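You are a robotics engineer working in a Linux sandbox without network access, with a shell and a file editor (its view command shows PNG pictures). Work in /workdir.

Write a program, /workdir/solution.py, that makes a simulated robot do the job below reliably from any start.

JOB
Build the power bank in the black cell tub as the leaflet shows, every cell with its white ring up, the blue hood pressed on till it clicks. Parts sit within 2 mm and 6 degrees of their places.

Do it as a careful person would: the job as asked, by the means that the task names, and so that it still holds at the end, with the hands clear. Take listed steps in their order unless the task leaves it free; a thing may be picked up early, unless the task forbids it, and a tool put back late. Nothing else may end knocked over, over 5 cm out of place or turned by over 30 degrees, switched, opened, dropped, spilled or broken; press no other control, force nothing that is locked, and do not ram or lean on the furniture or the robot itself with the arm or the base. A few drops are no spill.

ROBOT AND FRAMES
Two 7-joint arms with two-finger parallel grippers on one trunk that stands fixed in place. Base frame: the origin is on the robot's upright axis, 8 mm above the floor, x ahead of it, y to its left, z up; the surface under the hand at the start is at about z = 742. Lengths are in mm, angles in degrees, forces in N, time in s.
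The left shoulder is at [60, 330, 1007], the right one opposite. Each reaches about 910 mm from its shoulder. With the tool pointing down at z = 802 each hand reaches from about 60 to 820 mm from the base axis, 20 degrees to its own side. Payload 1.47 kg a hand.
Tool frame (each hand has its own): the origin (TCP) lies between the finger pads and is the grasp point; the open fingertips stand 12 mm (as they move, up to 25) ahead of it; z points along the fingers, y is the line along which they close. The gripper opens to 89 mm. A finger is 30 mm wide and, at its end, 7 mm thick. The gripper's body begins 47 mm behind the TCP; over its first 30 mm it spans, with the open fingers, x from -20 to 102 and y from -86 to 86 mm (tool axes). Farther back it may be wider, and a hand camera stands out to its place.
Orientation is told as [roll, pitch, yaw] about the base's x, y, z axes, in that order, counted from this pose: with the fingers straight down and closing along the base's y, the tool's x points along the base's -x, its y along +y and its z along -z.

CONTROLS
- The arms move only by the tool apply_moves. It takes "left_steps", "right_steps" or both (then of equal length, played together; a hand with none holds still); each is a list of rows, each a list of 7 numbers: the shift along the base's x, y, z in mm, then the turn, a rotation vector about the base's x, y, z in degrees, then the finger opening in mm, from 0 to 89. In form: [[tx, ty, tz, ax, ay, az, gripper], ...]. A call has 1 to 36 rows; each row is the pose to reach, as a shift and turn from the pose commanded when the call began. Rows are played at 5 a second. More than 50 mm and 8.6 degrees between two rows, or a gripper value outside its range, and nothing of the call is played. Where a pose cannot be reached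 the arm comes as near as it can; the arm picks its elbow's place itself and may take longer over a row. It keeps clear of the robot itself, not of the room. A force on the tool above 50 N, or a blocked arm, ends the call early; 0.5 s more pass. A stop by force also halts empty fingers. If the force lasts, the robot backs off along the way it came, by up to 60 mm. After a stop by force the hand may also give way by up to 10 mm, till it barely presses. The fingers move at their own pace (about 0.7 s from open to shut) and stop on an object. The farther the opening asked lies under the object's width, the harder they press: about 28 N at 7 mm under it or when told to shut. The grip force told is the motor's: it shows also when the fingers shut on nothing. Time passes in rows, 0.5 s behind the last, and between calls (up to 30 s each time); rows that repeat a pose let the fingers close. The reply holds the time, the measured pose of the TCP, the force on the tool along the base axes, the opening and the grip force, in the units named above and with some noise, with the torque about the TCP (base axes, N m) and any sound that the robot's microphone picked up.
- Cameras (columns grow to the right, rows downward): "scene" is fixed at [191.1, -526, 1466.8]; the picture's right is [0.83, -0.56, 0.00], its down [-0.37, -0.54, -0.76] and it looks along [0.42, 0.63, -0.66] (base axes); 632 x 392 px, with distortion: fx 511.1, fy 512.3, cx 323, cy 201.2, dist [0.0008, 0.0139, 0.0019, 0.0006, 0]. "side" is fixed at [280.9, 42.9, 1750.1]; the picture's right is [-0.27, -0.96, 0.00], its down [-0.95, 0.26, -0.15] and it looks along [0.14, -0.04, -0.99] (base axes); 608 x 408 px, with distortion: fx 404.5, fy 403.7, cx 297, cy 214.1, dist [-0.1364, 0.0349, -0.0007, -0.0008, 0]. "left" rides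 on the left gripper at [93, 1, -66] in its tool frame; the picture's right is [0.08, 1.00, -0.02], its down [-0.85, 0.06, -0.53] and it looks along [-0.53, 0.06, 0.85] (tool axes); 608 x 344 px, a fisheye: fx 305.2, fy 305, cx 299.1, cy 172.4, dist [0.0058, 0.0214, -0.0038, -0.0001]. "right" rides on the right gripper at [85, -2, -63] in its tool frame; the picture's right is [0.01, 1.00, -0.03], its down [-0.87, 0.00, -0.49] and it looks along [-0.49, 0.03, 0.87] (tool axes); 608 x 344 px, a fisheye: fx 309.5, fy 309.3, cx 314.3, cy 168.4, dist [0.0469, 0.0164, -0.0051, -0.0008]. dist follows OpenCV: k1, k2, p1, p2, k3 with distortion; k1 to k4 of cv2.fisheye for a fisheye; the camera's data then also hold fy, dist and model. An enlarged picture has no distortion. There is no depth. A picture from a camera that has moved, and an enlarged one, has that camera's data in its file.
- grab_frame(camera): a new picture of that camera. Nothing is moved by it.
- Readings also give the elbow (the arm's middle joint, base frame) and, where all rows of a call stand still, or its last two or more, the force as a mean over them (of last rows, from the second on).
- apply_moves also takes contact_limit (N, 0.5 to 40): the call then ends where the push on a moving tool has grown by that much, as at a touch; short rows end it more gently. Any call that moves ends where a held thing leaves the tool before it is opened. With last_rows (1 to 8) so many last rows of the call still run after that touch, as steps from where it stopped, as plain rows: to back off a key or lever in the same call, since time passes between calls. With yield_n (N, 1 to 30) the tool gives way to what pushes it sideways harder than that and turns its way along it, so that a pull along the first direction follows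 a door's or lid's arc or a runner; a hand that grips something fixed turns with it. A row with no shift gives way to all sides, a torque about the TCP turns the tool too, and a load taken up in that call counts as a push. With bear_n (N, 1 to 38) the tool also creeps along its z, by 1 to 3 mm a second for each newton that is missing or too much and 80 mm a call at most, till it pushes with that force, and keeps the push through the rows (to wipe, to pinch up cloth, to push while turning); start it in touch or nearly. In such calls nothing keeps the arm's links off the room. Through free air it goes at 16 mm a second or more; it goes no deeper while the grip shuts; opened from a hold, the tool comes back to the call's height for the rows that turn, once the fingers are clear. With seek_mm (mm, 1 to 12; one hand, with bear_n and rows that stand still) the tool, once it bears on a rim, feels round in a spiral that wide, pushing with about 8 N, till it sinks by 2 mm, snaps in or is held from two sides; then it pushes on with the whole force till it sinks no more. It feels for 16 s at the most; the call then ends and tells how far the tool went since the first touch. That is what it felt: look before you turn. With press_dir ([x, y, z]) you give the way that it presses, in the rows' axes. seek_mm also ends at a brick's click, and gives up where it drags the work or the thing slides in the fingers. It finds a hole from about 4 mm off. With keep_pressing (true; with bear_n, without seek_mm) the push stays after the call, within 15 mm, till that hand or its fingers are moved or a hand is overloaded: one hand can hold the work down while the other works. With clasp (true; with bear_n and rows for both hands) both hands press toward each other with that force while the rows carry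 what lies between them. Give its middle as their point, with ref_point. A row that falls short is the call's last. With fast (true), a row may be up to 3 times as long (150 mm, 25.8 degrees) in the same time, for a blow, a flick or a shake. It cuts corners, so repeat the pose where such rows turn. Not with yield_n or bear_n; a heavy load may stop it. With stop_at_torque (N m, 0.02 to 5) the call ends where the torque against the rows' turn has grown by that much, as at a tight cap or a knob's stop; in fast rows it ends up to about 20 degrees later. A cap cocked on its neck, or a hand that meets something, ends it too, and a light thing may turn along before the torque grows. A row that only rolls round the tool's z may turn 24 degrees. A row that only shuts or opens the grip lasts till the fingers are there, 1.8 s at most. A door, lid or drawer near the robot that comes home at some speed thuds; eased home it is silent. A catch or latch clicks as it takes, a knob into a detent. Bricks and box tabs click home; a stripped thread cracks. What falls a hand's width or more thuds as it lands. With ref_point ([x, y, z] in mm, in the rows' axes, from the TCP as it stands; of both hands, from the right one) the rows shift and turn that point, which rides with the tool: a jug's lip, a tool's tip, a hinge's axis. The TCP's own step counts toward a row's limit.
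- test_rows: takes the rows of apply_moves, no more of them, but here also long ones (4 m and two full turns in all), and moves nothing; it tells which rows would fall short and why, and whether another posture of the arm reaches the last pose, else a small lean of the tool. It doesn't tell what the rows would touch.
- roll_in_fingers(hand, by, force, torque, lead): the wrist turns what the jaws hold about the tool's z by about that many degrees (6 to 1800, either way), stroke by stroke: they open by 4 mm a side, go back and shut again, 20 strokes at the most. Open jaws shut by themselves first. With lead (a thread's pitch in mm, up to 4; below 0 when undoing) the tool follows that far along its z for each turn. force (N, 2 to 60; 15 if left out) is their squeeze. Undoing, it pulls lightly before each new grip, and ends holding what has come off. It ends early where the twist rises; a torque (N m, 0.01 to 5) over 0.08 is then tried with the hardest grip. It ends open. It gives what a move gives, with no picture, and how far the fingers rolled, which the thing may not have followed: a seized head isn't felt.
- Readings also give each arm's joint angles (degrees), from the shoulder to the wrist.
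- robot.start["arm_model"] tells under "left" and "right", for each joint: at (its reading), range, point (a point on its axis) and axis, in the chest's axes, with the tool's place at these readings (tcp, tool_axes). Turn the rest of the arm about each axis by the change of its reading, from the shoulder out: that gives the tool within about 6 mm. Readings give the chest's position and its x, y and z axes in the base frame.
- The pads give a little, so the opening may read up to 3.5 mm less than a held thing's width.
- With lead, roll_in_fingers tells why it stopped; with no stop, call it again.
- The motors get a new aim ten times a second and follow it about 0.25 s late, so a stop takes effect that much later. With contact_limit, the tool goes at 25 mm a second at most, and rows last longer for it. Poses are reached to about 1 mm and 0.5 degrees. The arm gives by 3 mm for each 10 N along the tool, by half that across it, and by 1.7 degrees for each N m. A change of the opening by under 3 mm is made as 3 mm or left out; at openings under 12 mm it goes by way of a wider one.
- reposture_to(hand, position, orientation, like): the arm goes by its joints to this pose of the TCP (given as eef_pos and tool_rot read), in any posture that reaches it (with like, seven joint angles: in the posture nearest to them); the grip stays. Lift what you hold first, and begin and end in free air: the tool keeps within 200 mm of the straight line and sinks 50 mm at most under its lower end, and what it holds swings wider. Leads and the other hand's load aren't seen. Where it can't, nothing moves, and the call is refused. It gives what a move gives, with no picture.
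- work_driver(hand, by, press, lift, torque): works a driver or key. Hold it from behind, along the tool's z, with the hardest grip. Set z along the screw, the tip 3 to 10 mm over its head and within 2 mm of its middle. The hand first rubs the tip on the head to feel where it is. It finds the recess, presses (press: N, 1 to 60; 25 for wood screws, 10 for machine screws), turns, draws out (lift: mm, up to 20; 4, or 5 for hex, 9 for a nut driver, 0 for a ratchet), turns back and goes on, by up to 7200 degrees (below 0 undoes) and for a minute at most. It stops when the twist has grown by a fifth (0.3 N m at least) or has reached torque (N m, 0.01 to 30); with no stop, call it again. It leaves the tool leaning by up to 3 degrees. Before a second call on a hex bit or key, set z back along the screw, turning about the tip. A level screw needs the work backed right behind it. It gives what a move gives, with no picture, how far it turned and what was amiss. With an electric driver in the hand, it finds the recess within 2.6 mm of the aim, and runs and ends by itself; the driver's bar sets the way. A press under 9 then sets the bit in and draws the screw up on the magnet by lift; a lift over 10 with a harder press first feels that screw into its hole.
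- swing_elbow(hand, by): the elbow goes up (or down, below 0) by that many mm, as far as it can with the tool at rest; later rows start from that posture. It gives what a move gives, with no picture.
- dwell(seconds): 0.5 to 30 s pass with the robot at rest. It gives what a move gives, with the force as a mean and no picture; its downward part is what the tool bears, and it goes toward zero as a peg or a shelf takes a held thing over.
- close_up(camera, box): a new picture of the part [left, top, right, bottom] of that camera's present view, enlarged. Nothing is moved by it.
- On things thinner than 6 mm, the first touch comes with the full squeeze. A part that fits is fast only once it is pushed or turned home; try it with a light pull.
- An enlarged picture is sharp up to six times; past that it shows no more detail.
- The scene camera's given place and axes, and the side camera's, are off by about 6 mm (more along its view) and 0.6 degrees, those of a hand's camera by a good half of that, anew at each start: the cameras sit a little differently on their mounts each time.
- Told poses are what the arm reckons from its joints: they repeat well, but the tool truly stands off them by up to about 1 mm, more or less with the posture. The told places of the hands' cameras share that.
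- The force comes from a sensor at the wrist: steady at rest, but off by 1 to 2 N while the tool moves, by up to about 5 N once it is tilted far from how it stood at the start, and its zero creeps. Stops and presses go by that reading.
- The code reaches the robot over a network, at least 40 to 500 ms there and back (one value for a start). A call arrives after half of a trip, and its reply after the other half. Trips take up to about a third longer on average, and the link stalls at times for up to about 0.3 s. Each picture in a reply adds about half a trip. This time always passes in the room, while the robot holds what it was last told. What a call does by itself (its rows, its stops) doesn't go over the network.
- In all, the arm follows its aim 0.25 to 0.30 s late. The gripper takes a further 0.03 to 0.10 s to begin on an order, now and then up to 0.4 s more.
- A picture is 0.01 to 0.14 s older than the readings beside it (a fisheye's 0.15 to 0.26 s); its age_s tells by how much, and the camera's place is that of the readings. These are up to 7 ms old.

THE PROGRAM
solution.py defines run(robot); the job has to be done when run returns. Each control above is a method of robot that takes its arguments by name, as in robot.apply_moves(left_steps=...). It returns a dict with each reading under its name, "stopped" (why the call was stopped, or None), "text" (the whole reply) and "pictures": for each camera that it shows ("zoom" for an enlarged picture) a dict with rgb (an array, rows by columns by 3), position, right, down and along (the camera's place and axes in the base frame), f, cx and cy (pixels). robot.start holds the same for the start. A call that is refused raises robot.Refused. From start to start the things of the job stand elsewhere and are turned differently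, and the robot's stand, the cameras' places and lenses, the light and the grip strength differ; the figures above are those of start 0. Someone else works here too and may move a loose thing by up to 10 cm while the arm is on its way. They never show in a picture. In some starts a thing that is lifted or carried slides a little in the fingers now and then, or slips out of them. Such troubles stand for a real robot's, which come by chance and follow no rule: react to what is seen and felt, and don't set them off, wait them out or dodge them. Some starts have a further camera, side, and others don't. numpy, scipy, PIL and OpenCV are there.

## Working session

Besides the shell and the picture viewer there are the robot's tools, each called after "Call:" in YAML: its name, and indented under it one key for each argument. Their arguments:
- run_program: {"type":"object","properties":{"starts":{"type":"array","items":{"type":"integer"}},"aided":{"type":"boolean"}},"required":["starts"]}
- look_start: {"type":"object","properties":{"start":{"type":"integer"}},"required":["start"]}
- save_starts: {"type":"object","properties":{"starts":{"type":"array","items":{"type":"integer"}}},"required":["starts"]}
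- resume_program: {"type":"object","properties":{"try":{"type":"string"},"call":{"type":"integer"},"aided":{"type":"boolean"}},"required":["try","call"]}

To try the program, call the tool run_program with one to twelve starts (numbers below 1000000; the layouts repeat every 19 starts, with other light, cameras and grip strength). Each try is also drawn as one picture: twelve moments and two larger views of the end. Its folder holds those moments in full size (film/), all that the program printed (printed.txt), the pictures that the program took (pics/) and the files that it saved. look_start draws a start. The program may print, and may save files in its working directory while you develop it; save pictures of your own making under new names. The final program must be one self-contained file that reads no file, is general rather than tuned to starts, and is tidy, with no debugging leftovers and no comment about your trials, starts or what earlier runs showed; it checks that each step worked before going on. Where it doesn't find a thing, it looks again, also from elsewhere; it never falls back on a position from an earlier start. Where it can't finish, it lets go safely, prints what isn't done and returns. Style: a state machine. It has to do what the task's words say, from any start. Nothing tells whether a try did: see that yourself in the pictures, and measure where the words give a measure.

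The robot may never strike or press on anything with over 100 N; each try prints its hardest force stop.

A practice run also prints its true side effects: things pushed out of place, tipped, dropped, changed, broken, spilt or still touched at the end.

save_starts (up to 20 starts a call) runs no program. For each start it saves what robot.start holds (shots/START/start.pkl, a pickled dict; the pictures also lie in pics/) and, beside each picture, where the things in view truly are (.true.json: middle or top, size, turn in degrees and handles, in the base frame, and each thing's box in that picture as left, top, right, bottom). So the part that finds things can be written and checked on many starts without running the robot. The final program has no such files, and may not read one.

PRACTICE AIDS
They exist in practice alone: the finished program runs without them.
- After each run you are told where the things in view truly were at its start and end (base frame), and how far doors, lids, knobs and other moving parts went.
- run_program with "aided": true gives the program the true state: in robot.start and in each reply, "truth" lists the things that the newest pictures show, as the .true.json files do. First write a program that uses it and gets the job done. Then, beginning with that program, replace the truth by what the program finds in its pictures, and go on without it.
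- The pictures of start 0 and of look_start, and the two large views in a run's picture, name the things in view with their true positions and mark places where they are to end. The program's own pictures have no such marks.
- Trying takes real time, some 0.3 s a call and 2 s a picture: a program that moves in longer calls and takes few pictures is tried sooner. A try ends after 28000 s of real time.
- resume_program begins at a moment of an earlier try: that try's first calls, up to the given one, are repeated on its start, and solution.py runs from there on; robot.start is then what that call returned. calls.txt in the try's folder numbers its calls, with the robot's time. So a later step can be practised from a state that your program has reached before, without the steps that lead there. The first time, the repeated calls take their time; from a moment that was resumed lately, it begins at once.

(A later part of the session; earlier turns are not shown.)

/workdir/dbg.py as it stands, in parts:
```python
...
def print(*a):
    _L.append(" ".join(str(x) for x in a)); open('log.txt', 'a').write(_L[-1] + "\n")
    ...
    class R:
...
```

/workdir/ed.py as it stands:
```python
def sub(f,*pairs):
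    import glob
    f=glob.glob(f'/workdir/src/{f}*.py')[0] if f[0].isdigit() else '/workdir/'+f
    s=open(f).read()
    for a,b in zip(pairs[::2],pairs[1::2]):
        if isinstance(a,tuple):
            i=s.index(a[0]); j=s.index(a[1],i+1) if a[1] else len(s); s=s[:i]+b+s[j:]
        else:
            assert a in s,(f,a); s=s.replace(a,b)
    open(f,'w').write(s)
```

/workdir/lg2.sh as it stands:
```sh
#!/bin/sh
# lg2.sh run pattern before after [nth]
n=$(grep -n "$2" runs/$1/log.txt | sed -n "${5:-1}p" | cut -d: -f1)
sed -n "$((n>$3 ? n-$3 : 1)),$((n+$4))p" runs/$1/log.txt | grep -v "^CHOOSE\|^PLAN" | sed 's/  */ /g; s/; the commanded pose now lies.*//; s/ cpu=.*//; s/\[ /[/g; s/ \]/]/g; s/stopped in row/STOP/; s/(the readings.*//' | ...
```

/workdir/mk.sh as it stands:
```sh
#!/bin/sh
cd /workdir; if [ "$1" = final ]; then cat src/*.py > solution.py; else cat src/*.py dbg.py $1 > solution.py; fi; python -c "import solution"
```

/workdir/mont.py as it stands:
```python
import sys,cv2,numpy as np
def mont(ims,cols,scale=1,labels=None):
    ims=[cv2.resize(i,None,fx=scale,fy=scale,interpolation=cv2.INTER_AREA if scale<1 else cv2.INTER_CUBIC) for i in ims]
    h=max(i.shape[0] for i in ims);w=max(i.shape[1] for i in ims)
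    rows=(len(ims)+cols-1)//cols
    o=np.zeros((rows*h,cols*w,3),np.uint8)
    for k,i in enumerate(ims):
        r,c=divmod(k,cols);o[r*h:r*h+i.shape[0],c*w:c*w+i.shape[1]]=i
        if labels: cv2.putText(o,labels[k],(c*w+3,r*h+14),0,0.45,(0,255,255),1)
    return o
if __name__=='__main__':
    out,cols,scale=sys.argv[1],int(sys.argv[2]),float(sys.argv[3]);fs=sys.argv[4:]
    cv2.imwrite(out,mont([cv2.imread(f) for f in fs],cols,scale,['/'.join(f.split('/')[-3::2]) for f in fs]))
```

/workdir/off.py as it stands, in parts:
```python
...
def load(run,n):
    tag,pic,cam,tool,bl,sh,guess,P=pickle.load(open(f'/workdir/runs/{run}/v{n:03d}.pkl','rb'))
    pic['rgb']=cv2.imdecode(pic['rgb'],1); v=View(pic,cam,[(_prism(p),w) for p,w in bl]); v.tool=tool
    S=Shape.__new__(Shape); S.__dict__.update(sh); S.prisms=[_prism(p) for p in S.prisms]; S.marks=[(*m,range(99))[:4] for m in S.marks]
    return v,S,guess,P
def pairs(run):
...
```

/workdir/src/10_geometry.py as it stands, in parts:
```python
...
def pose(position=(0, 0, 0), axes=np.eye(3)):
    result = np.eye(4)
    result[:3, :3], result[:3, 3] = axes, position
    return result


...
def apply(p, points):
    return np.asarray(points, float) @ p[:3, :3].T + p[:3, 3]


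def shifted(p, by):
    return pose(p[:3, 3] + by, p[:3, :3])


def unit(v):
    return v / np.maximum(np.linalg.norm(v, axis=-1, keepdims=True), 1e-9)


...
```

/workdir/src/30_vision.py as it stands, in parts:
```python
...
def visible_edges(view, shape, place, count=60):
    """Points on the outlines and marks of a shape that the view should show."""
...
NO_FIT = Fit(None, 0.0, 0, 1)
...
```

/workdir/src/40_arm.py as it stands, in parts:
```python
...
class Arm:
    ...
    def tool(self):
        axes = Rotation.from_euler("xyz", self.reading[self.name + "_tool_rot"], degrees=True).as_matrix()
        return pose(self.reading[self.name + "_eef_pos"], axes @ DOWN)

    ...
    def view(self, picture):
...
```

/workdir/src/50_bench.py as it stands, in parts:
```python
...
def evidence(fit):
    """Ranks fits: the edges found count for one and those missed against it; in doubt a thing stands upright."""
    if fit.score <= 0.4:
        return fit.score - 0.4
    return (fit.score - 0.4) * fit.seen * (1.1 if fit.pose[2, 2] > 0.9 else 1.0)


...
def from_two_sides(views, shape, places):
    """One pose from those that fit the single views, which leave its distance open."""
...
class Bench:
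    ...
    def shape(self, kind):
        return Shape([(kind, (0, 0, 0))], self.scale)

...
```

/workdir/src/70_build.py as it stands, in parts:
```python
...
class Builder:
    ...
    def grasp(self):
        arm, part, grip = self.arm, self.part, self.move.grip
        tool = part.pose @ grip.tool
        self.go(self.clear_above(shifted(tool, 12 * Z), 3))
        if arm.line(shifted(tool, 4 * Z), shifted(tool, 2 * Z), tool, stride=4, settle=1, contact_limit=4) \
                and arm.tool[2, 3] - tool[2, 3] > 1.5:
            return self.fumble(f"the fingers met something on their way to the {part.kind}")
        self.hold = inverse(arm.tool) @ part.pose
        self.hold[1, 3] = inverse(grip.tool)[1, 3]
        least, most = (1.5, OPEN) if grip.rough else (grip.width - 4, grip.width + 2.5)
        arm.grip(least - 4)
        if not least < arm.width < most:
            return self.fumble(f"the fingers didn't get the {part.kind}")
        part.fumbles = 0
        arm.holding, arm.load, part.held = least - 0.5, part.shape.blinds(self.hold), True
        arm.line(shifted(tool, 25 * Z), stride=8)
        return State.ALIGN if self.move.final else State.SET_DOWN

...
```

```bash
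cd /workdir && W=150 ./lg2.sh 033_start49 '^EXAMINE button' 0 8; awk '/^GRASP button/{f=1} f' runs/033_start49/log.txt | awk '/^INSERT/{if(l)print l; l=""} /^     mv/{l=$0} /hold|SLID|Setback|^PLAN|joint|final|EXAMINED/{if(l)print l; l=""; print}' | sed 's/  */ /g; s/; the commanded pose now lies.*//; s/ cpu=.*//; s/\[ /[/g; s/ \]/]/g; s/stopped in row/STOP/; s/(the readings.*//' | cut -c1-120 | sed -n 10,75p; python - <<'E'
import cv2, numpy as np
ims=[cv2.imread(f'runs/033_start49/v{n:03d}.jpg') for n in (78,79,80,81,84,85,88,89)]
ims=[cv2.resize(i,(450,450)) for i in ims]
cv2.imwrite('/tmp/m.png',np.vstack([np.hstack(ims[:4]),np.hstack(ims[4:])]))
E
```

```text
EXAMINE button right t=568
 v78 exa 0.84 222
 v79 exa 0.84 222
 hyp 0.84 222 [483. -96. 777.] [-0.13 -0.02 0.99]
 hyp 0.70 230 [483. -97. 777.] [0. -0. 1.]
 hyp 0.69 229 [483. -97. 777.] [0.01 0. 1.]
 hyp 0.59 261 [482. -96. 775.] [-0.88 0.48 -0.]
 EXAMINED [482.98 -96.18 776.6] axis [-0.13 -0.02 0.99] true-est [1. 0.2 0.4] tilt 0
 mv [1.41 0.08 2.3] [0.08 0.21 -0.23] F [-0.8 -0.9 3.1] w 10.4 6 
 mv [-0.59 -0.33 2.14] [0.1 0.02 -0.2] F [0.1 -0.2 3.2] w 10.4 6 
 mv [0.48 -0.45 2.25] [0.01 -0.09 0.1] F [-0.7 -0.4 2.7] w 10.4 6 
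 v92 hold 1.00 72 [-0.04 -0.04 0.01] [-0.33 0.54 0.14]
 hold [0. 0. -0.] [-0. -0.6 -0.1] tilt 1 true-est [0.5 0.8 -0.] tilt 1
 mv [0.08 0.56 1.96] [-0.16 0.01 0.26] F [-0.7 -0.3 3.4] w 10.4 6 
 mv [1.71 0.43 2.66] [-0.17 0.01 0.22] F [-0.9 -0.6 3.5] w 10.4 6 
 mv [-1.02 -0.45 2.26] [-0.17 0.01 0.12] F [-0.8 -0.4 3.1] w 10.4 6 
 v96 hold 1.00 71 [-0.02 -0.01 0.02] [-0.16 0.33 0.22]
 hold [0. -0. -0.] [0. -0.4 -0.2] tilt 0 true-est [0.1 0.3 -0.4] tilt 0
 mv [1.46 -0.74 2.81] [0.18 -0.27 -0.1] F [-0.6 -0.4 4.4] w 10.4 6 
 mv [-0.44 0.39 2.51] [0.28 -0.27 -0.1] F [-0.1 -0.4 2.9] w 10.4 6 
 mv [1.44 1.39 2.37] [-0.24 -0.15 -0.16] F [-0.7 -0.5 3.8] w 10.4 6 
 v100 hold 1.00 72 [0.03 0.01 0.02] [0.08 -0.27 0.16]
 hold [0. 0. -0.] [-0. 0.3 -0.2] tilt 0 true-est [0.4 0.8 0.3] tilt 0
 mv [-1.12 -1.62 16.59] [-0.14 0.08 0.11] F [0. -0.3 -0.2] w 10.4 
Setback: the button didn't go in
PLAN button right t=695
 right w10 final True [487. -103. 799.] lean [3. -7.] yaw -37 strain 0.6 [534. -162. 855.] lean [0. -0.] yaw -153 strain
 joint 0.85 [554.46 -167.71 759.48] axis [-0. 0. 1.] yaw 167.35
 v104 hold 1.00 71 [-0.01 0.01 -0.] [-0.19 0.29 0.19]
 hold [0. -0. 0.] [-0. -0.3 -0.2] tilt 0 true-est [0.9 -0.1 -0.3] tilt 0
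 mv [0.69 0.26 2.27] [0.21 -0.11 -0.1] F [-0.5 -0.4 3.1] w 10.4 4 
 mv [0.76 0.06 2.27] [-0.28 -0.19 -0.05] F [-0.8 -0.5 3.3] w 10.0 5 
 mv [0.69 -0.07 2.55] [-0.3 -0.09 -0.05] F [-0.8 -0.8 3.3] w 10.0 10 
 v108 hold 1.00 67 [0.44 0.23 -0.2] [0.06 -0.1 0.06]
 hold [0.5 -0. 0.3] [0. 0.1 -0.1] tilt 0 true-est [0.1 -0. -1.2] tilt 0
 mv [0.86 -0.06 2.15] [0.21 -0.13 0.04] F [-0.8 -0.5 3.4] w 10.0 6 
 mv [-0.24 -0.46 2.15] [-0.28 -0.21 -0.06] F [-1.1 -0.6 3.8] w 10.0 6 
 mv [0.71 -0.81 2.18] [0.25 0.17 0.2] F [-0.6 -0.9 3.6] w 10.0 6 
 v112 hold 1.00 67 [-0. -0. -0.04] [0.08 -0.23 0.04]
 hold [-0. 0. 0.] [-0. 0.2 -0.1] tilt 0 true-est [-0.1 0.1 -1.2] tilt 0
 mv [0.21 1.03 2.23] [0.25 -0.08 -0.15] F [-0.9 -1.1 3.9] w 10.0 6 
 mv [1.85 0.22 2.72] [-0.26 -0.06 -0.18] F [-1.1 -0.6 3.8] w 10.0 6 
 mv [-0.88 0.2 2.13] [-0.24 -0.16 0.] F [0.5 -0.4 2.7] w 10.0 6 
 v116 hold 1.00 67 [-0.05 -0.02 -0.05] [-0.11 0.31 0.15]
 hold [-0. -0. 0.] [0.1 -0.3 -0.1] tilt 0 true-est [0.5 -0.5 -0.5] tilt 0
 mv [1.4 -0.94 2.21] [0.15 0.13 0.11] F [0.2 -0.4 2.9] w 10.0 6 
 mv [0.28 1.12 2.67] [0.09 -0.18 0.19] F [-0.4 -0.4 4.4] w 10.0 6 
 mv [0.94 1.27 2.66] [0.19 -0.17 0.13] F [0.2 -0.1 2.9] w 10.0 6 
 v120 hold 1.00 67 [-0.02 -0.01 -0.04] [0.02 -0.02 0.04]
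 hold [-0. 0. 0.] [0. 0. -0.] tilt 0 true-est [0.1 0.1 -1.2] tilt 0
 mv [-0.53 -0.61 16.69] [0.17 -0. 0.09] F [0.1 -0.4 -0.2] w 10.0 
Setback: the button didn't go in
PLAN button right t=796
 right w10 final False [479. -106. 798.] lean [3. -7.] yaw -97 strain 0.7 [548. 85. 786.] lean [0. -0.] yaw -140 strain 
 mv [0.04 0.02 -0.89] [-0.2 -0.04 -0.22] F [0.2 -0.5 -0.2] w 10.0 
 v122 hold 1.00 67 [-0.04 -0.04 -0.05] [-0.34 0.14 0.12]
 hold [-0. -0. 0.] [-0.2 -0.3 -0.1] tilt 1 true-est [-0.1 0.1 -0.3] tilt 0
 mv [-0.1 0.1 -0.1] [0.03 -0.04 0.] F [0. -0.3 -0.1] w 15.2 
PLAN button right t=812
 EXAMINED [555.8 90.1 763.44] axis [-0. -0. 1.] true-est [-0.8 -0.1 0.6] tilt 0
PLAN button right t=825
 right w10 final True [553. 82. 785.] lean [0. -0.] yaw -112 strain 0.0 [535. -154. 855.] lean [0. 0.] yaw 148 strain 0.
 joint 1.00 [555.03 89.83 758.33] axis [0. -0. 1.] yaw 59.80
 mv [0.11 -0.27 -0.15] [0.04 0.09 0.09] F [0.1 -0.2 -0.2] w 10.4 
 joint 0.71 [555.45 -167.64 757.85] axis [0. 0. 1.] yaw 167.46
 v129 hold 0.97 74 [-0.3 0.07 0.18] [-0.29 0.25 0.]
 hold [-0.3 0.1 -0.2] [-0.4 -0.1 -0.] tilt 0 true-est [0.2 0.5 -0.4] tilt 0
 mv [0.27 0.6 20.92] [-0.04 -0.26 -0.24] F [0. -0.3 -0.1] w 15.2 
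 joint 0.97 [542.07 -158.09 825.89] axis [0. -0. 1.] yaw -47.33
PLAN button right t=867
 EXAMINED [617.67 -37.54 781.8] axis [0.03 1. 0.] true-est [0.3 -0.5 -0.8] tilt 90
PLAN hood right t=875
 left w65 final False [618. -13. 796.] lean [-30. 1.] yaw -91 strain 0.0 [615. -45. 817.] lean [-60. 0.] yaw 90 strain 0
 joint 0.59 [616.6 -72.83 781.34] axis [0.03 1. -0.] yaw -1.72
```

View /tmp/m.png

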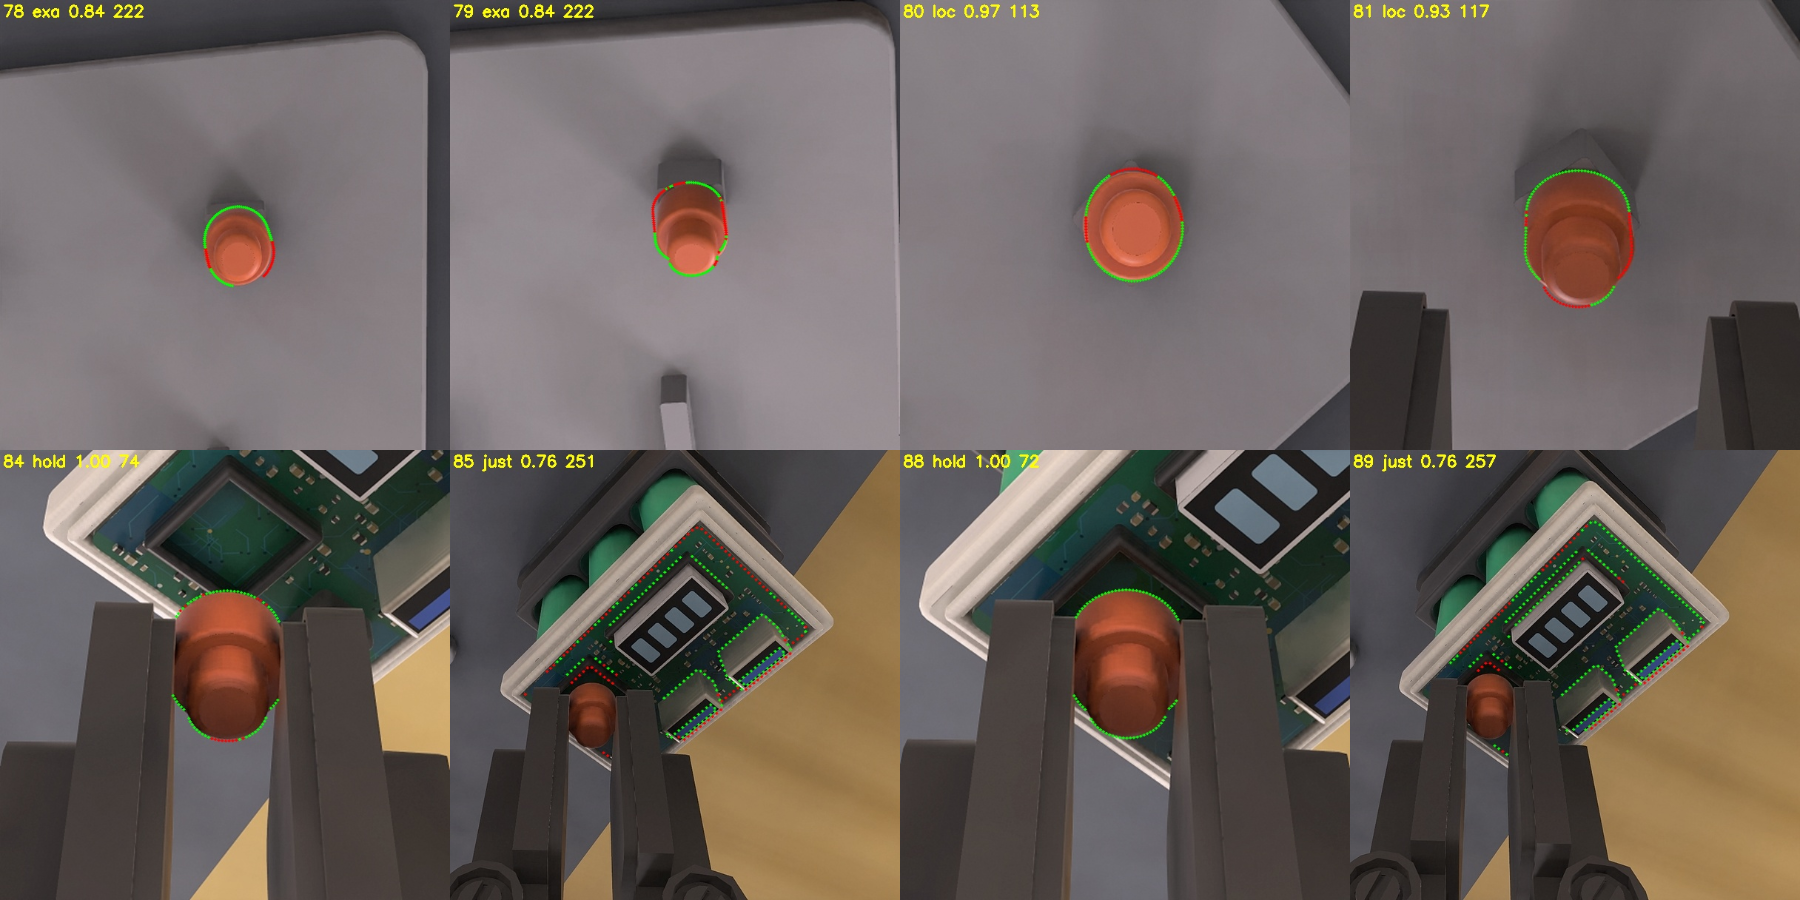

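```bash
cd /workdir && cat sl.py | head -20; python sl.py 033 | cut -c1-200; echo; W=160 ./lg2.sh 033_start41 'met something' 14 2
```

```text
import glob,re,sys
for d in sorted(glob.glob('runs/*/log.txt')):
    if int(d[5:8])<int(sys.argv[1]): continue
    L=open(d).read().splitlines()
    for i,l in enumerate(L):
        if 'slipped' in l and l.startswith('Setback') and not L[i-1].startswith('DROPPED'):
            st=[x.split()[0]+x.split()[3][1:] for x in L[:i+2] if re.match(r'[A-Z_]+ \w+ \w+ t=',x)][-3:]
            src=[re.sub(' +',' ',x.split(']')[0].split('[')[1]) for x in L[:i] if ' final ' in x][-1:]
            ex=[re.sub(' +',' ',x) for x in L[i:] if 'EXAMINED' in x][:1]
            print(d[5:-8],l.split()[2],*st,src,*[e.split('axis')[0]+e.split(']')[-1] for e in ex])
033_start41 cell GRASP=364 ALIGN=372 RECOVER=375 ['358. 124. 823.']  EXAMINED [439.1 -97.96 752.09]  tilt 90
033_start41 hood GRASP=1034 ALIGN=1042 RECOVER=1044 ['570. 75. 817.']  EXAMINED [558.65 41.55 777.35]  tilt 0
033_start42 cell GRASP=434 ALIGN=443 RECOVER=446 ['480. -0. 837.']  EXAMINED [473.38 19.55 791.91]  tilt 0
033_start42 cell GRASP=539 SET_DOWN=547 RECOVER=551 ['689. 18. 833.']  EXAMINED [541.83 36.14 768.12]  tilt 90
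033_start44 frame GRASP=420 ALIGN=428 RECOVER=431 [' 496. -159. 770.']  EXAMINED [ 420.85 -134.99 745.62]  tilt 180
033_start46 frame GRASP=498 ALIGN=507 RECOVER=509 [' 387. -133. 776.']  EXAMINED [284.13 -54.64 752.78]  tilt 0
033_start46 frame GRASP=560 ALIGN=569 RECOVER=571 ['283. -55. 770.']  EXAMINED [283.46 -56.05 752.43]  tilt 180
033_start47 cell GRASP=133 ALIGN=140 RECOVER=145 ['535. -11. 834.']  EXAMINED [458.49 -64.43 763.44]  tilt 90
033_start47 cell GRASP=195 SET_DOWN=202 RECOVER=210 ['441. -85. 789.']  EXAMINED [394.82 -45.11 763.26]  tilt 90
033_start47 cell GRASP=264 SET_DOWN=271 RECOVER=278 ['361. -48. 784.']  EXAMINED [402.4 -78.6 762.5]  tilt 90
033_start47 cell APPROACH=122 GRASP=328 RECOVER=334 ['409. -52. 788.']  EXAMINED [401.78 -79.69 763.35]  tilt 90

 hyp 0.88 308 [439. -98. 752.] [-1. -0.05 -0.]
 hyp 0.87 308 [439. -98. 752.] [-1. -0.05 -0.]
 hyp 0.76 319 [439. -98. 753.] [1. 0.04 0.04]
 hyp 0.74 322 [439. -98. 753.] [1. 0.05 0.]
 EXAMINED [439.1 -97.96 752.09] axis [-1. -0.05 -0.] true-est [-0.1 -0. -0.1] tilt 90
 left w17 final False [412. -99. 777.] lean [1. -30.] yaw 3 strain 0.3 [473. -133. 800.] lean [30. -52.] yaw -150 strain 0.1
APPROACH cell left t=62
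 v50 loc 0.97 189 [1.23 0.04 -0.63] [-0. 0.06 0.01]
 v51 loc 0.96 162 [-0.2 0.08 0.32] [-0.01 0.13 -0.01]
 joint 0.97 [470.37 -96.41 751.84] axis [-1. -0.05 0.] yaw 0.74
GRASP cell left t=440
 mv [-0.1 0.83 0.11] [0.08 0.2 -0.04] F [0. 0.8 -0.1] w 28.1 
 mv [-0.3 -0.27 1.61] [0.08 0.2 -0.04] F [-0.5 0.8 0.5] w 28.1 4 STOP 6 (left hand): touch
Setback: the fingers met something on their way to the cell
RECOVER cell left t=444
```

```bash
cd /workdir && awk '/^GRASP cell/{n++} n>=1&&n<=5' runs/033_start47/log.txt | grep -v "hyp\|  v[0-9]\|^PLAN\|done\|^AUDIT\|^SEARCH\|^EXAMINE \|^APPROACH" | sed 's/  */ /g; s/; the commanded pose now lies.*//; s/ cpu=.*//; s/\[ /[/g; s/ \]/]/g; s/stopped in row/STOP/; s/(the readings.*//' | cut -c1-170 | head -64
```

```text
GRASP cell left t=133
 mv [0.28 0.38 -0.31] [-0.01 -0.22 0.] F [0. 0. 0.3] w 27.9 
 mv [0.18 0.48 -0.51] [-0.01 -0.22 0.] F [-0.2 -0.3 0.3] w 27.9 4 
 mv [-0.06 -0.42 -0.21] [0.08 -0.23 0.] F [0. -0.1 0.1] w 17.1 
 mv [-0.62 -0.22 -0.41] [0.24 0.21 -0.] F [-0.1 0.1 -0.5] w 17.1 
ALIGN cell left t=140
 mv [196.75 157.85 12.14] [-0.12 -0.01 11.37] F [0.1 0.2 0.4] w 8.4 heard: thud STOP 5 (left hand): the held thing left the tool; 
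Setback: the cell slipped out of the fingers
RECOVER cell left t=145
 EXAMINED [458.49 -64.43 763.44] axis [-0.65 -0.76 0.] true-est [0.5 0.4 -0.4] tilt 90
 left w17 final False [441. -85. 789.] lean [23. -20.] yaw 49 strain 0.0 [428. -58. 812.] lean [30. -52.] yaw -150 strain 0.2
 joint 0.95 [477.95 -41.75 763.37] axis [-0.65 -0.76 0.] yaw 44.23
GRASP cell left t=195
 mv [0.06 0.57 0.45] [-0.02 0.13 0.19] F [0.1 -0.1 -0.1] w 27.9 
 mv [0.36 0.27 0.55] [-0.02 0.13 0.19] F [-0.2 -0.1 0.] w 27.9 4 
 mv [-0.2 -0.57 0.56] [-0.02 0.11 0.15] F [0. -0.2 0.] w 17.1 
 mv [0.06 -0.23 0.15] [-0.1 0.2 0.18] F [-0.1 -0.2 -0.8] w 17.1 
SET_DOWN cell left t=202
 mv [-0.15 -0.5 -0.06] [-0.06 0.04 -0.09] F [0.1 -0.1 -0.6] w 17.1 
 mv [1.62 -2.22 82.38] [11.51 10.5 -8.27] F [0.3 -0.1 -0.6] w 9.6 heard: thud STOP 25 (left hand): the held thing left the tool; 
Setback: the cell slipped out of the fingers
RECOVER cell left t=210
 EXAMINED [394.82 -45.11 763.26] axis [-1. -0.09 -0.] true-est [0.2 0.1 -0.3] tilt 90
 left w17 final False [361. -48. 784.] lean [4. -45.] yaw -175 strain 0.2 [369. -120. 818.] lean [-0. -45.] yaw -0 strain 0.0
 joint 0.94 [424.95 -42.43 762.73] axis [-1. -0.09 0.] yaw 2.21
GRASP cell left t=264
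 mv [0.11 0.04 0.4] [-0.06 -0.11 0.13] F [0.2 -0.2 -0.1] w 27.9 
 mv [-0.39 -0.06 0.9] [-0.06 -0.11 0.13] F [0.2 -0.3 0.] w 27.9 4 
 mv [-0.41 -0.04 0.72] [-0.05 -0.08 0.1] F [0.1 -0.3 0.] w 17.1 
 mv [0.01 -0.16 0.] [-0.06 -0.11 0.13] F [0. -0.2 -0.4] w 17.1 
SET_DOWN cell left t=271
 mv [0.01 0.37 0.64] [0.26 0.34 0.06] F [0.4 -0.4 -0.7] w 17.1 
 mv [-2.32 18.68 81.12] [-33.97 -0.15 35.28] F [-0.2 -0.2 -0.2] w 9.6 heard: thud STOP 21 (left hand): the held thing left the tool; 
Setback: the cell slipped out of the fingers
RECOVER cell left t=278
 EXAMINED [402.4 -78.6 762.5] axis [0.24 0.97 -0.] true-est [0.6 -0.4 0.5] tilt 90
 right w17 final False [409. -52. 788.] lean [-29. 7.] yaw -104 strain 0.0 [437. -23. 812.] lean [-52. -30.] yaw 120 strain 0.3
 joint 0.94 [395.16 -108.21 763.] axis [0.24 0.97 0.] yaw -102.97
GRASP cell right t=328
 mv [-0.4 -0.07 0.06] [0.24 0.12 0.08] F [0.8 -0.6 1.] w 28.8 
 mv [0. -0.17 -0.04] [0.24 0.12 0.08] F [0.9 -0.4 1.1] w 28.8 4 
 mv [-0.3 -0.05 0.06] [0.03 -0.21 0.17] F [0.6 -0.1 1.1] w 17.1 
 mv [-0.5 0.33 0.66] [0.15 -0.22 0.18] F [0.6 -0.5 0.9] w 8.4 STOP 4 (right hand): the held thing left the tool; 
Setback: the cell slipped out of the fingers
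RECOVER cell right t=334
 EXAMINED [401.78 -79.69 763.35] axis [0.23 0.97 0.] true-est [0.2 -0.3 -0.3] tilt 90
 left w17 final False [409. -47. 784.] lean [-44. 10.] yaw 77 strain 0.2 [369. -120. 818.] lean [-0. -45.] yaw -0 strain 0.0
 joint 0.97 [394.79 -109.38 763.25] axis [0.23 0.97 0.] yaw -105.59
GRASP cell left t=395
 mv [0.01 0.44 0.44] [0.1 -0.02 0.16] F [0. -0.3 0.3] w 28.8 
 mv [0.31 0.54 0.14] [0.1 -0.02 0.26] F [0.1 -0.3 0.1] w 28.8 4 
 mv [0.35 0.43 0.11] [0.08 -0.02 -0.29] F [0. -0.1 0.5] w 16.8 
 mv [-0.39 0.14 -0.16] [0.11 0.05 -0.31] F [0. -0.2 -0.2] w 16.8 
SET_DOWN cell left t=402
 mv [0.17 0.32 0.49] [-0.21 0.04 -0.19] F [0.1 -0.3 -0.2] w 16.8 
 mv [0.32 -0.29 0.22] [-0.3 -0. 0.03] F [0.2 -0.2 -0.5] w 16.8 
 hold [0.2 0.2 0.1] [0.2 0. -0.8] tilt 1 true-est [0.7 0.3 -0.6] tilt 1
 mv [0.68 0.35 -0.11] [-0.1 -0.4 -0.01] F [0. 0. -0.4] w 16.8 5 
 mv [0.28 -0.35 3.59] [-0.02 -0.2 0.06] F [0.3 -0.3 0.2] w 16.8 3 STOP 9 (left hand): touch
 mv [0. 0. 0.] [-0. 0. 0.] F [0.2 -0.3 -0.1] w 21.9 
 mv [-0.3 0.2 -0.2] [0. 0. -0.1] F [0.1 -0.2 -0.3] w 21.9 
 EXAMINED [391.07 -120.43 785.84] axis [-0. 0. 1.] true-est [-0.1 0.4 -0.8] tilt 0
 left w17 final True [391. -120. 830.] lean [-0. -0.] yaw 174 strain 0.0 [312. -251. 846.] lean [0. 0.] yaw 105 strain 0.0
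 joint 0.92 [390.76 -120.64 754.61] axis [0. -0. 1.] yaw -5.32
```

```bash
cd /workdir && cat > t_pairs.py <<'E'
from off import *
import re
rows=[]
for d in sorted(glob.glob('runs/033_*'))[int(sys.argv[2])::2]:
    run=d[5:]
    for state,kind,arm,s,a,b in pairs(run):
        if kind=='cell' and a%3: continue
        v0,S,g0,P0=load(run,a); v1,_,g1,P1=load(run,b)
        f=from_two_sides([v0,v1],S,[P0,P1])
        rows.append((run,state,kind,a,f.score,None if f.pose is None else apply(f.pose,S.middle),None if f.pose is None else f.pose[:3,:3]))
pickle.dump(rows,open(f'/tmp/pairs_{sys.argv[1]}{sys.argv[2]}.pkl','wb'))
E
(python t_pairs.py old 0 & python t_pairs.py old 1; wait)
python - <<'E'
from ed import sub
sub('30', '''    The shape's size and the glare round its edges are fitted along with the pose.
''', '''    The shape's size, the glare round its edges and by how much two views miss each other are fitted along with the pose.
''', '''    prior = np.r_[1 / np.asarray(spread, float), 2.0, 2.0, 1.2]
    bloom, fit = np.zeros(3), NO_FIT
''', '''    prior = np.r_[1 / np.asarray(spread, float), 2.0, 2.0, 1.2, 2.0]
    extras, fit = np.zeros(4), NO_FIT
''', '''        for view in views:
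            edges = visible_edges(view, shape, place)
''', '''        for view, other in zip(views, views[::-1]):
            apart = unit(np.cross(middle - view.eye, middle - other.eye))
            edges = visible_edges(view, shape, shifted(place, apart * extras[3]))
''', '''(lever * shift).sum(1) / 100])''', '''(lever * shift).sum(1) / 100, shift @ apart])''',
'rows[:, 6:] @ bloom', 'rows[:, 6:9] @ extras[:3]', '@ axes, bloom]', '@ axes, extras]', 'np.zeros(9), 40', 'np.zeros(10), 40', 'bloom += change', 'extras += change')
E
(python t_pairs.py new 0 & python t_pairs.py new 1; wait)
cat > t_cmp.py <<'E'
import pickle,numpy as np,collections,sys
np.set_printoptions(precision=2,suppress=True)
L=lambda t:[r for k in '01' for r in pickle.load(open(f'/tmp/pairs_{t}{k}.pkl','rb'))]
G=collections.defaultdict(list)
tilt=lambda R:np.degrees(np.arccos(np.abs(R[2]).max()))
for o,n in zip(L(sys.argv[1]),L(sys.argv[2])):
    if o[5] is None or n[5] is None: print('none',o[:5],n[4]); continue
    G[o[1],o[2]].append([o[4],n[4],*np.abs(n[5]-o[5]),tilt(o[6]),tilt(n[6])])
for k,v in sorted(G.items()):
    v=np.array(v); print(*k,len(v),'mean',v[:,:2].mean(0),'min',v[:,:2].min(0),'dmax',v[:,2:5].max(0),'tilt>1.5',(v[:,5:]>1.5).sum(0))
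E
python t_cmp.py old new
```

```text
ALIGN board 12 mean [0.93 0.95] min [0.84 0.87] dmax [0.19 0.18 0.19] tilt>1.5 [0 0]
ALIGN button 14 mean [0.79 0.82] min [0.67 0.76] dmax [0.54 0.26 1.73] tilt>1.5 [0 0]
ALIGN cell 26 mean [0.75 0.76] min [0.63 0.64] dmax [0.16 0.14 0.99] tilt>1.5 [0 0]
ALIGN frame 12 mean [0.68 0.69] min [0.54 0.58] dmax [0.11 0.16 0.56] tilt>1.5 [0 0]
ALIGN gauge 12 mean [0.8  0.82] min [0.71 0.71] dmax [0.45 0.21 0.05] tilt>1.5 [0 0]
ALIGN hood 12 mean [0.82 0.83] min [0.76 0.77] dmax [0.16 0.29 0.54] tilt>1.5 [0 1]
APPROACH board 12 mean [0.91 0.91] min [0.86 0.83] dmax [0.09 0.05 0.05] tilt>1.5 [0 0]
APPROACH button 13 mean [0.99 1.  ] min [0.96 0.97] dmax [0.03 0.14 0.03] tilt>1.5 [2 2]
APPROACH cell 25 mean [0.8  0.81] min [0.64 0.73] dmax [0.11 0.16 0.13] tilt>1.5 [0 0]
APPROACH frame 19 mean [0.86 0.9 ] min [0.57 0.76] dmax [1.26 0.31 2.53] tilt>1.5 [1 0]
APPROACH gauge 12 mean [0.98 0.98] min [0.94 0.94] dmax [0.04 0.14 0.01] tilt>1.5 [1 1]
APPROACH hood 32 mean [0.76 0.78] min [0.44 0.46] dmax [0.29 0.13 0.32] tilt>1.5 [0 0]
CHECK board 12 mean [0.82 0.83] min [0.66 0.76] dmax [0.11 0.21 0.1 ] tilt>1.5 [0 0]
CHECK button 12 mean [0.95 0.95] min [0.86 0.85] dmax [0.05 0.11 0.04] tilt>1.5 [0 0]
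CHECK cell 26 mean [0.82 0.83] min [0.67 0.71] dmax [0.13 0.11 0.64] tilt>1.5 [0 0]
CHECK frame 12 mean [0.9  0.91] min [0.8  0.81] dmax [0.26 0.15 0.13] tilt>1.5 [0 0]
CHECK gauge 12 mean [0.94 0.98] min [0.76 0.93] dmax [0.22 0.15 0.01] tilt>1.5 [0 0]
CHECK hood 12 mean [0.85 0.86] min [0.69 0.78] dmax [0.11 0.28 0.28] tilt>1.5 [0 0]
```

```bash
cd /workdir && python - <<'E'
from ed import sub
sub('50', '''; in doubt a thing stands upright."""''', '''; in doubt a thing is square and upright."""''',
'''fit.seen * (1.1 if fit.pose[2, 2] > 0.9 else 1.0)''', '''fit.seen * (1 + 0.1 * (fit.pose[2, 2] > 0.9) + 0.1 * (np.abs(fit.pose[2, :3]).max() > 0.9997))''')
sub('70', 'arm.tool[2, 3] - tool[2, 3] > 1.5:', 'arm.tool[2, 3] - tool[2, 3] > (3.5 if part.shape.height > 50 else 1.5):')
E
./mk.sh; grep -n "^EXAMINE hood" runs/033_start44/log.txt; W=140 ./lg2.sh 033_start44 "hood isn't" 12 1; W=140 ./lg2.sh 033_start42 "cell isn't" 12 8
```

```text
459:EXAMINE hood right t=764 cpu=82 [  4. -11.  36.]
487:EXAMINE hood left t=821 cpu=90 [ 34.  34. -18.]
508:EXAMINE hood left t=864 cpu=101 [36. -4. -4.]
537:EXAMINE hood left t=917 cpu=110 [ 3. 36. -5.]
 v136 exa 0.89 445
 hyp 0.89 445 [615. 135. 765.] [0.5 0.86 0.]
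 hyp 0.88 445 [615. 135. 765.] [0.5 0.87 0.]
 hyp 0.88 445 [615. 135. 765.] [0.5 0.87 -0.]
 hyp 0.88 445 [615. 135. 765.] [0.5 0.87 -0.]
 EXAMINED [614.72 134.83 765.16] axis [0.5 0.86 0.] true-est [0.3 0.2 -0.2] tilt 90
 left w66 final False [627. 156. 780.] lean [-26. 15.] yaw -120 strain 0.0 [608. 122. 801.] lean [52. -30.] yaw -120 strain 0.1
APPROACH hood left t=831
 v137 loc 0.51 270 [0.56 0.06 0.34] [0. 0.03 0.02]
 v138 loc 0.41 269 [-0.23 0.02 -0.08] [-0.01 -0. -0.06]
 joint 0.44 [597.51 104.32 765.56] axis [0.5 0.87 -0.] yaw -30.11
Setback: the hood isn't where it was
AUDIT hood left t=849
EXAMINE cell left t=570
 v59 exa 0.84 325
 v60 exa 0.84 325
 hyp 0.84 325 [542. 36. 768.] [0.82 0.57 -0.01]
 hyp 0.81 325 [542. 36. 768.] [0.82 0.57 0.]
 hyp 0.78 323 [548. 40. 777.] [0.82 0.57 0.05]
 hyp 0.77 324 [548. 39. 776.] [0.82 0.57 0.04]
 EXAMINED [541.83 36.14 768.12] axis [0.82 0.57 -0.01] true-est [0.2 -0.1 0.9] tilt 90
 left w19 final False [565. 52. 793.] lean [-17. 25.] yaw 35 strain 0.1 [380. -44. 794.] lean [15. -26.] yaw -150 strain 0.0
APPROACH cell left t=599
 v61 loc 0.01 149 [-8.62 8.23 -0.01] [-0. -0. -0.1]
Setback: the cell isn't where it was
AUDIT cell left t=629
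 done [0, 1, 2, 3, 4] lost ['cell']
SEARCH cell left t=634
 v62 rec cell[550. 90.] 0.82 170
 done [0, 1, 2, 3, 4] lost []
EXAMINE cell left t=640
 v63 exa 0.80 309
```

Call:
run_program:
  starts: [50,51,52,53,54,55,56]
  aided: true

```text
start 50: the program ran to its end; ended at 751 s after 508 calls; force stops 0; side effects: none; picture: runs/034_start50/film.png
truly, at the start (base frame, mm): black cell tub middle [533.0, 137.0, 757.0], turned -150.0 degrees; green round cell middle [359.0, 47.0, 779.0], turned 25.0 degrees; green round cell middle [380.0, 8.0, 779.0], turned -9.0 degrees; green round cell middle [398.0, 68.0, 779.0], turned 168.0 degrees; green round cell middle [419.0, 29.0, 779.0], turned 108.0 degrees; green round cell middle [436.0, 90.0, 779.0], turned 32.0 degrees; green round cell middle [458.0, 51.0, 779.0], turned -44.0 degrees; white contact frame middle [357.0, -101.0, 754.0], turned 74.0 degrees; power board middle [415.0, -127.0, 763.0], turned -113.0 degrees; charge gauge middle [469.0, -124.0, 761.0], turned -113.0 degrees; orange push button middle [450.0, -169.0, 763.0], turned -102.0 degrees; blue hood middle [663.0, 176.0, 766.0], turned 41.0 degrees; grey board rest middle [409.0, -125.0, 750.0], turned -113.0 degrees; grey cell rack middle [408.0, 49.0, 753.0], turned -61.0 degrees
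truly, at the end (base frame, mm): black cell tub middle [534.0, 137.0, 757.0], turned -149.0 degrees; green round cell middle [538.0, 129.0, 776.0], turned 20.0 degrees; green round cell middle [555.0, 139.0, 776.0], turned 0.0 degrees; green round cell middle [545.0, 155.0, 776.0], turned 135.0 degrees; green round cell middle [522.0, 119.0, 776.0], turned 18.0 degrees; green round cell middle [513.0, 135.0, 776.0], turned -2.0 degrees; green round cell middle [529.0, 145.0, 776.0], turned -141.0 degrees; white contact frame middle [534.0, 137.0, 806.0], turned 31.0 degrees; power board middle [533.0, 138.0, 814.0], turned 31.0 degrees; charge gauge middle [530.0, 126.0, 814.0], turned -149.0 degrees; orange push button middle [549.0, 140.0, 816.0], turned -168.0 degrees; blue hood middle [534.0, 137.0, 785.0], turned 31.0 degrees
Setback: the hood isn't where it was
The power bank is built.

start 51: the program ran to its end; ended at 922 s after 521 calls; force stops 0; side effects: none; picture: runs/034_start51/film.png
truly, at the start (base frame, mm): black cell tub middle [375.0, 46.0, 774.0], turned 134.0 degrees; green round cell middle [458.0, 243.0, 796.0], turned -86.0 degrees; green round cell middle [455.0, 199.0, 796.0], turned 27.0 degrees; green round cell middle [503.0, 240.0, 796.0], turned 13.0 degrees; green round cell middle [499.0, 195.0, 796.0], turned 128.0 degrees; green round cell middle [548.0, 237.0, 796.0], turned 178.0 degrees; green round cell middle [544.0, 192.0, 796.0], turned 167.0 degrees; white contact frame middle [323.0, -160.0, 770.0], turned 122.0 degrees; power board middle [374.0, -110.0, 779.0], turned 73.0 degrees; charge gauge middle [398.0, -64.0, 777.0], turned -56.0 degrees; orange push button middle [426.0,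 -105.0, 779.0], turned -8.0 degrees; blue hood middle [287.0, 155.0, 782.0], turned 71.0 degrees; grey board rest middle [361.0, -117.0, 767.0], turned -56.0 degrees; grey cell rack middle [501.0, 218.0, 769.0], turned -94.0 degrees; leaflet middle [747.0, 74.0, 900.0], turned -97.0 degrees
truly, at the end (base frame, mm): black cell tub middle [378.0, 44.0, 774.0], turned 133.0 degrees; green round cell middle [358.0, 52.0, 793.0], turned -38.0 degrees; green round cell middle [384.0, 24.0, 793.0], turned 54.0 degrees; green round cell middle [385.0, 51.0, 793.0], turned 54.0 degrees; green round cell middle [371.0, 38.0, 793.0], turned 167.0 degrees; green round cell middle [372.0, 65.0, 793.0], turned -148.0 degrees; green round cell middle [398.0, 37.0, 793.0], turned -58.0 degrees; white contact frame middle [378.0, 44.0, 823.0], turned -47.0 degrees; power board middle [378.0, 44.0, 831.0], turned 133.0 degrees; charge gauge middle [390.0, 42.0, 831.0], turned -48.0 degrees; orange push button middle [373.0, 59.0, 833.0], turned 2.0 degrees; blue hood middle [378.0, 44.0, 802.0], turned 133.0 degrees
Setback: the cell slipped out of the fingers
The power bank is built.

start 52: the program ran to its end; ended at 1170 s after 746 calls; force stops 0; side effects: none; picture: runs/034_start52/film.png
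truly, at the start (base frame, mm): black cell tub middle [484.0, -5.0, 774.0], turned 17.0 degrees; green round cell middle [346.0, 128.0, 797.0], turned -152.0 degrees; green round cell middle [342.0, 81.0, 797.0], turned 153.0 degrees; green round cell middle [392.0, 125.0, 797.0], turned -157.0 degrees; green round cell middle [389.0, 78.0, 797.0], turned 119.0 degrees; green round cell middle [439.0, 121.0, 797.0], turned 161.0 degrees; green round cell middle [415.0, 60.0, 797.0], turned 1.0 degrees; white contact frame middle [411.0, -246.0, 770.0], turned -59.0 degrees; power board middle [458.0, -208.0, 778.0], turned 128.0 degrees; charge gauge middle [481.0, -155.0, 776.0], turned -43.0 degrees; orange push button middle [518.0, -190.0, 778.0], turned 15.0 degrees; blue hood middle [325.0, -39.0, 783.0], turned -18.0 degrees; grey board rest middle [459.0, -214.0, 766.0], turned -43.0 degrees; leaflet middle [739.0, -139.0, 889.0], turned -81.0 degrees; grey cell rack middle [391.0, 101.0, 769.0], turned -94.0 degrees
truly, at the end (base frame, mm): black cell tub middle [486.0, -5.0, 774.0], turned 17.0 degrees; green round cell middle [508.0, -9.0, 794.0], turned -32.0 degrees; green round cell middle [488.0, -15.0, 794.0], turned -21.0 degrees; green round cell middle [470.0, -21.0, 794.0], turned 130.0 degrees; green round cell middle [483.0, 4.0, 794.0], turned -129.0 degrees; green round cell middle [501.0, 10.0, 794.0], turned -83.0 degrees; green round cell middle [464.0, -2.0, 794.0], turned -39.0 degrees; white contact frame middle [486.0, -5.0, 825.0], turned 17.0 degrees; power board middle [486.0, -5.0, 833.0], turned 17.0 degrees; charge gauge middle [479.0, -15.0, 833.0], turned 17.0 degrees; orange push button middle [503.0, -7.0, 835.0],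 turned 52.0 degrees; blue hood middle [486.0, -5.0, 803.0], turned 17.0 degrees
Setback: the cell slipped out of the fingers
Setback: the cell slipped out of the fingers
Setback: the cell slipped out of the fingers
Setback: the cell slipped out of the fingers
Setback: the gauge slipped out of the fingers
Setback: the hood lies another way round
The power bank is built.

start 53: the program ran to its end; ended at 726 s after 497 calls; force stops 0; side effects: none; picture: runs/034_start53/film.png
truly, at the start (base frame, mm): black cell tub middle [402.0, 38.0, 773.0], turned 87.0 degrees; green round cell middle [493.0, 114.0, 796.0], turned 78.0 degrees; green round cell middle [493.0, 67.0, 796.0], turned 146.0 degrees; green round cell middle [540.0, 114.0, 796.0], turned 115.0 degrees; green round cell middle [539.0, 67.0, 796.0], turned 25.0 degrees; green round cell middle [586.0, 113.0, 796.0], turned 121.0 degrees; green round cell middle [586.0, 67.0, 796.0], turned -85.0 degrees; white contact frame middle [504.0, -75.0, 770.0], turned 109.0 degrees; power board middle [567.0, -70.0, 778.0], turned 110.0 degrees; charge gauge middle [606.0, -28.0, 776.0], turned -70.0 degrees; orange push button middle [625.0, -78.0, 779.0], turned -12.0 degrees; blue hood middle [505.0, -228.0, 782.0], turned -109.0 degrees; grey cell rack middle [540.0, 90.0, 769.0], turned -90.0 degrees; grey board rest middle [561.0, -72.0, 766.0], turned -70.0 degrees
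truly, at the end (base frame, mm): black cell tub middle [402.0, 39.0, 773.0], turned 87.0 degrees; green round cell middle [392.0, 40.0, 793.0], turned 74.0 degrees; green round cell middle [391.0, 19.0, 793.0], turned 144.0 degrees; green round cell middle [410.0, 18.0, 793.0], turned 119.0 degrees; green round cell middle [393.0, 59.0, 793.0], turned 28.0 degrees; green round cell middle [413.0, 58.0, 793.0], turned 143.0 degrees; green round cell middle [411.0, 39.0, 793.0], turned -171.0 degrees; white contact frame middle [402.0, 39.0, 824.0], turned 86.0 degrees; power board middle [401.0, 39.0, 833.0], turned 86.0 degrees; charge gauge middle [409.0, 29.0, 833.0], turned -94.0 degrees; orange push button middle [409.0, 54.0, 835.0], turned -68.0 degrees; blue hood middle [402.0, 39.0, 803.0], turned 87.0 degrees
The power bank is built.

start 54: the program ran to its end; ended at 807 s after 473 calls; force stops 0; side effects: none; picture: runs/034_start54/film.png
truly, at the start (base frame, mm): black cell tub middle [546.0, -180.0, 772.0], turned 66.0 degrees; green round cell middle [352.0, 1.0, 794.0], turned 82.0 degrees; green round cell middle [367.0, -43.0, 794.0], turned -144.0 degrees; green round cell middle [396.0, 15.0, 794.0], turned 157.0 degrees; green round cell middle [411.0, -29.0, 794.0], turned -66.0 degrees; green round cell middle [416.0, 39.0, 794.0], turned 116.0 degrees; green round cell middle [455.0, -14.0, 794.0], turned 61.0 degrees; white contact frame middle [326.0, -285.0, 768.0], turned 86.0 degrees; power board middle [385.0, -289.0, 777.0], turned -94.0 degrees; charge gauge middle [439.0, -268.0, 775.0], turned -94.0 degrees; orange push button middle [435.0, -320.0, 777.0], turned -120.0 degrees; blue hood middle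 [570.0, -67.0, 781.0], turned -118.0 degrees; grey board rest middle [380.0, -289.0, 764.0], turned -94.0 degrees; grey cell rack middle [404.0, -7.0, 767.0], turned -71.0 degrees; leaflet middle [753.0, -201.0, 886.0], turned -98.0 degrees
truly, at the end (base frame, mm): black cell tub middle [546.0, -181.0, 771.0], turned 66.0 degrees; green round cell middle [563.0, -167.0, 791.0], turned -1.0 degrees; green round cell middle [545.0, -159.0, 791.0], turned 99.0 degrees; green round cell middle [547.0, -204.0, 791.0], turned 80.0 degrees; green round cell middle [537.0, -178.0, 791.0], turned -148.0 degrees; green round cell middle [555.0, -186.0, 791.0], turned 57.0 degrees; green round cell middle [529.0, -195.0, 791.0], turned 10.0 degrees; white contact frame middle [547.0, -181.0, 822.0], turned 66.0 degrees; power board middle [546.0, -181.0, 831.0], turned 66.0 degrees; charge gauge middle [549.0, -193.0, 830.0], turned -114.0 degrees; orange push button middle [558.0, -170.0, 833.0], turned 154.0 degrees; blue hood middle [546.0, -181.0, 801.0], turned 66.0 degrees; grey board rest middle [380.0, -289.0, 764.0], turned -94.0 degrees
The power bank is built.

start 55: the program ran to its end; ended at 861 s after 489 calls; force stops 0; side effects: none; picture: runs/034_start55/film.png
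truly, at the start (base frame, mm): black cell tub middle [577.0, -113.0, 765.0], turned 23.0 degrees; green round cell middle [489.0, 100.0, 787.0], turned -52.0 degrees; green round cell middle [487.0, 54.0, 787.0], turned 102.0 degrees; green round cell middle [536.0, 98.0, 787.0], turned -140.0 degrees; green round cell middle [534.0, 52.0, 787.0], turned -180.0 degrees; green round cell middle [582.0, 96.0, 787.0], turned -146.0 degrees; green round cell middle [580.0, 50.0, 787.0], turned 68.0 degrees; white contact frame middle [365.0, -149.0, 761.0], turned -79.0 degrees; power board middle [432.0, -137.0, 769.0], turned -80.0 degrees; charge gauge middle [479.0, -103.0, 767.0], turned -80.0 degrees; orange push button middle [488.0, -156.0, 770.0], turned 68.0 degrees; blue hood middle [659.0, 10.0, 774.0], turned -24.0 degrees; grey board rest middle [427.0, -138.0, 757.0], turned -80.0 degrees; grey cell rack middle [535.0, 75.0, 760.0], turned -92.0 degrees
truly, at the end (base frame, mm): black cell tub middle [579.0, -112.0, 765.0], turned 24.0 degrees; green round cell middle [600.0, -113.0, 784.0], turned -142.0 degrees; green round cell middle [593.0, -95.0, 784.0], turned -55.0 degrees; green round cell middle [583.0, -121.0, 784.0], turned 146.0 degrees; green round cell middle [574.0, -102.0, 784.0], turned 115.0 degrees; green round cell middle [565.0, -129.0, 784.0], turned 147.0 degrees; green round cell middle [556.0, -110.0, 784.0], turned 2.0 degrees; white contact frame middle [579.0, -111.0, 815.0], turned -156.0 degrees; power board middle [579.0, -111.0, 824.0], turned 24.0 degrees; charge gauge middle [573.0, -122.0, 823.0], turned -156.0 degrees; orange push button middle [596.0, -111.0, 826.0], turned 120.0 degrees; blue hood middle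 [579.0, -112.0, 794.0], turned 24.0 degrees
The power bank is built.

start 56: the program ran to its end; ended at 783 s after 507 calls; force stops 0; side effects: none; picture: runs/034_start56/film.png
truly, at the start (base frame, mm): black cell tub middle [651.0, 132.0, 756.0], turned -61.0 degrees; green round cell middle [375.0, 93.0, 778.0], turned -105.0 degrees; green round cell middle [406.0, 60.0, 778.0], turned -55.0 degrees; green round cell middle [408.0, 123.0, 778.0], turned -106.0 degrees; green round cell middle [438.0, 91.0, 778.0], turned -62.0 degrees; green round cell middle [436.0, 130.0, 778.0], turned -134.0 degrees; green round cell middle [470.0, 121.0, 778.0], turned 179.0 degrees; white contact frame middle [401.0, -197.0, 753.0], turned -99.0 degrees; power board middle [455.0, -183.0, 761.0], turned 80.0 degrees; charge gauge middle [511.0, -140.0, 759.0], turned -81.0 degrees; orange push button middle [518.0, -187.0, 762.0], turned -105.0 degrees; blue hood middle [666.0, 13.0, 765.0], turned -115.0 degrees; grey board rest middle [455.0, -172.0, 749.0], turned -81.0 degrees; grey cell rack middle [423.0, 107.0, 751.0], turned -47.0 degrees
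truly, at the end (base frame, mm): black cell tub middle [651.0, 133.0, 756.0], turned -60.0 degrees; green round cell middle [649.0, 154.0, 775.0], turned -50.0 degrees; green round cell middle [659.0, 137.0, 775.0], turned 44.0 degrees; green round cell middle [668.0, 121.0, 775.0], turned -106.0 degrees; green round cell middle [633.0, 145.0, 775.0], turned -24.0 degrees; green round cell middle [643.0, 128.0, 775.0], turned -103.0 degrees; green round cell middle [652.0, 112.0, 775.0], turned -152.0 degrees; white contact frame middle [651.0, 133.0, 805.0], turned -60.0 degrees; power board middle [651.0, 132.0, 813.0], turned 120.0 degrees; charge gauge middle [662.0, 128.0, 812.0], turned -60.0 degrees; orange push button middle [649.0, 148.0, 814.0], turned -78.0 degrees; blue hood middle [651.0, 133.0, 784.0], turned 120.0 degrees
The power bank is built.
```

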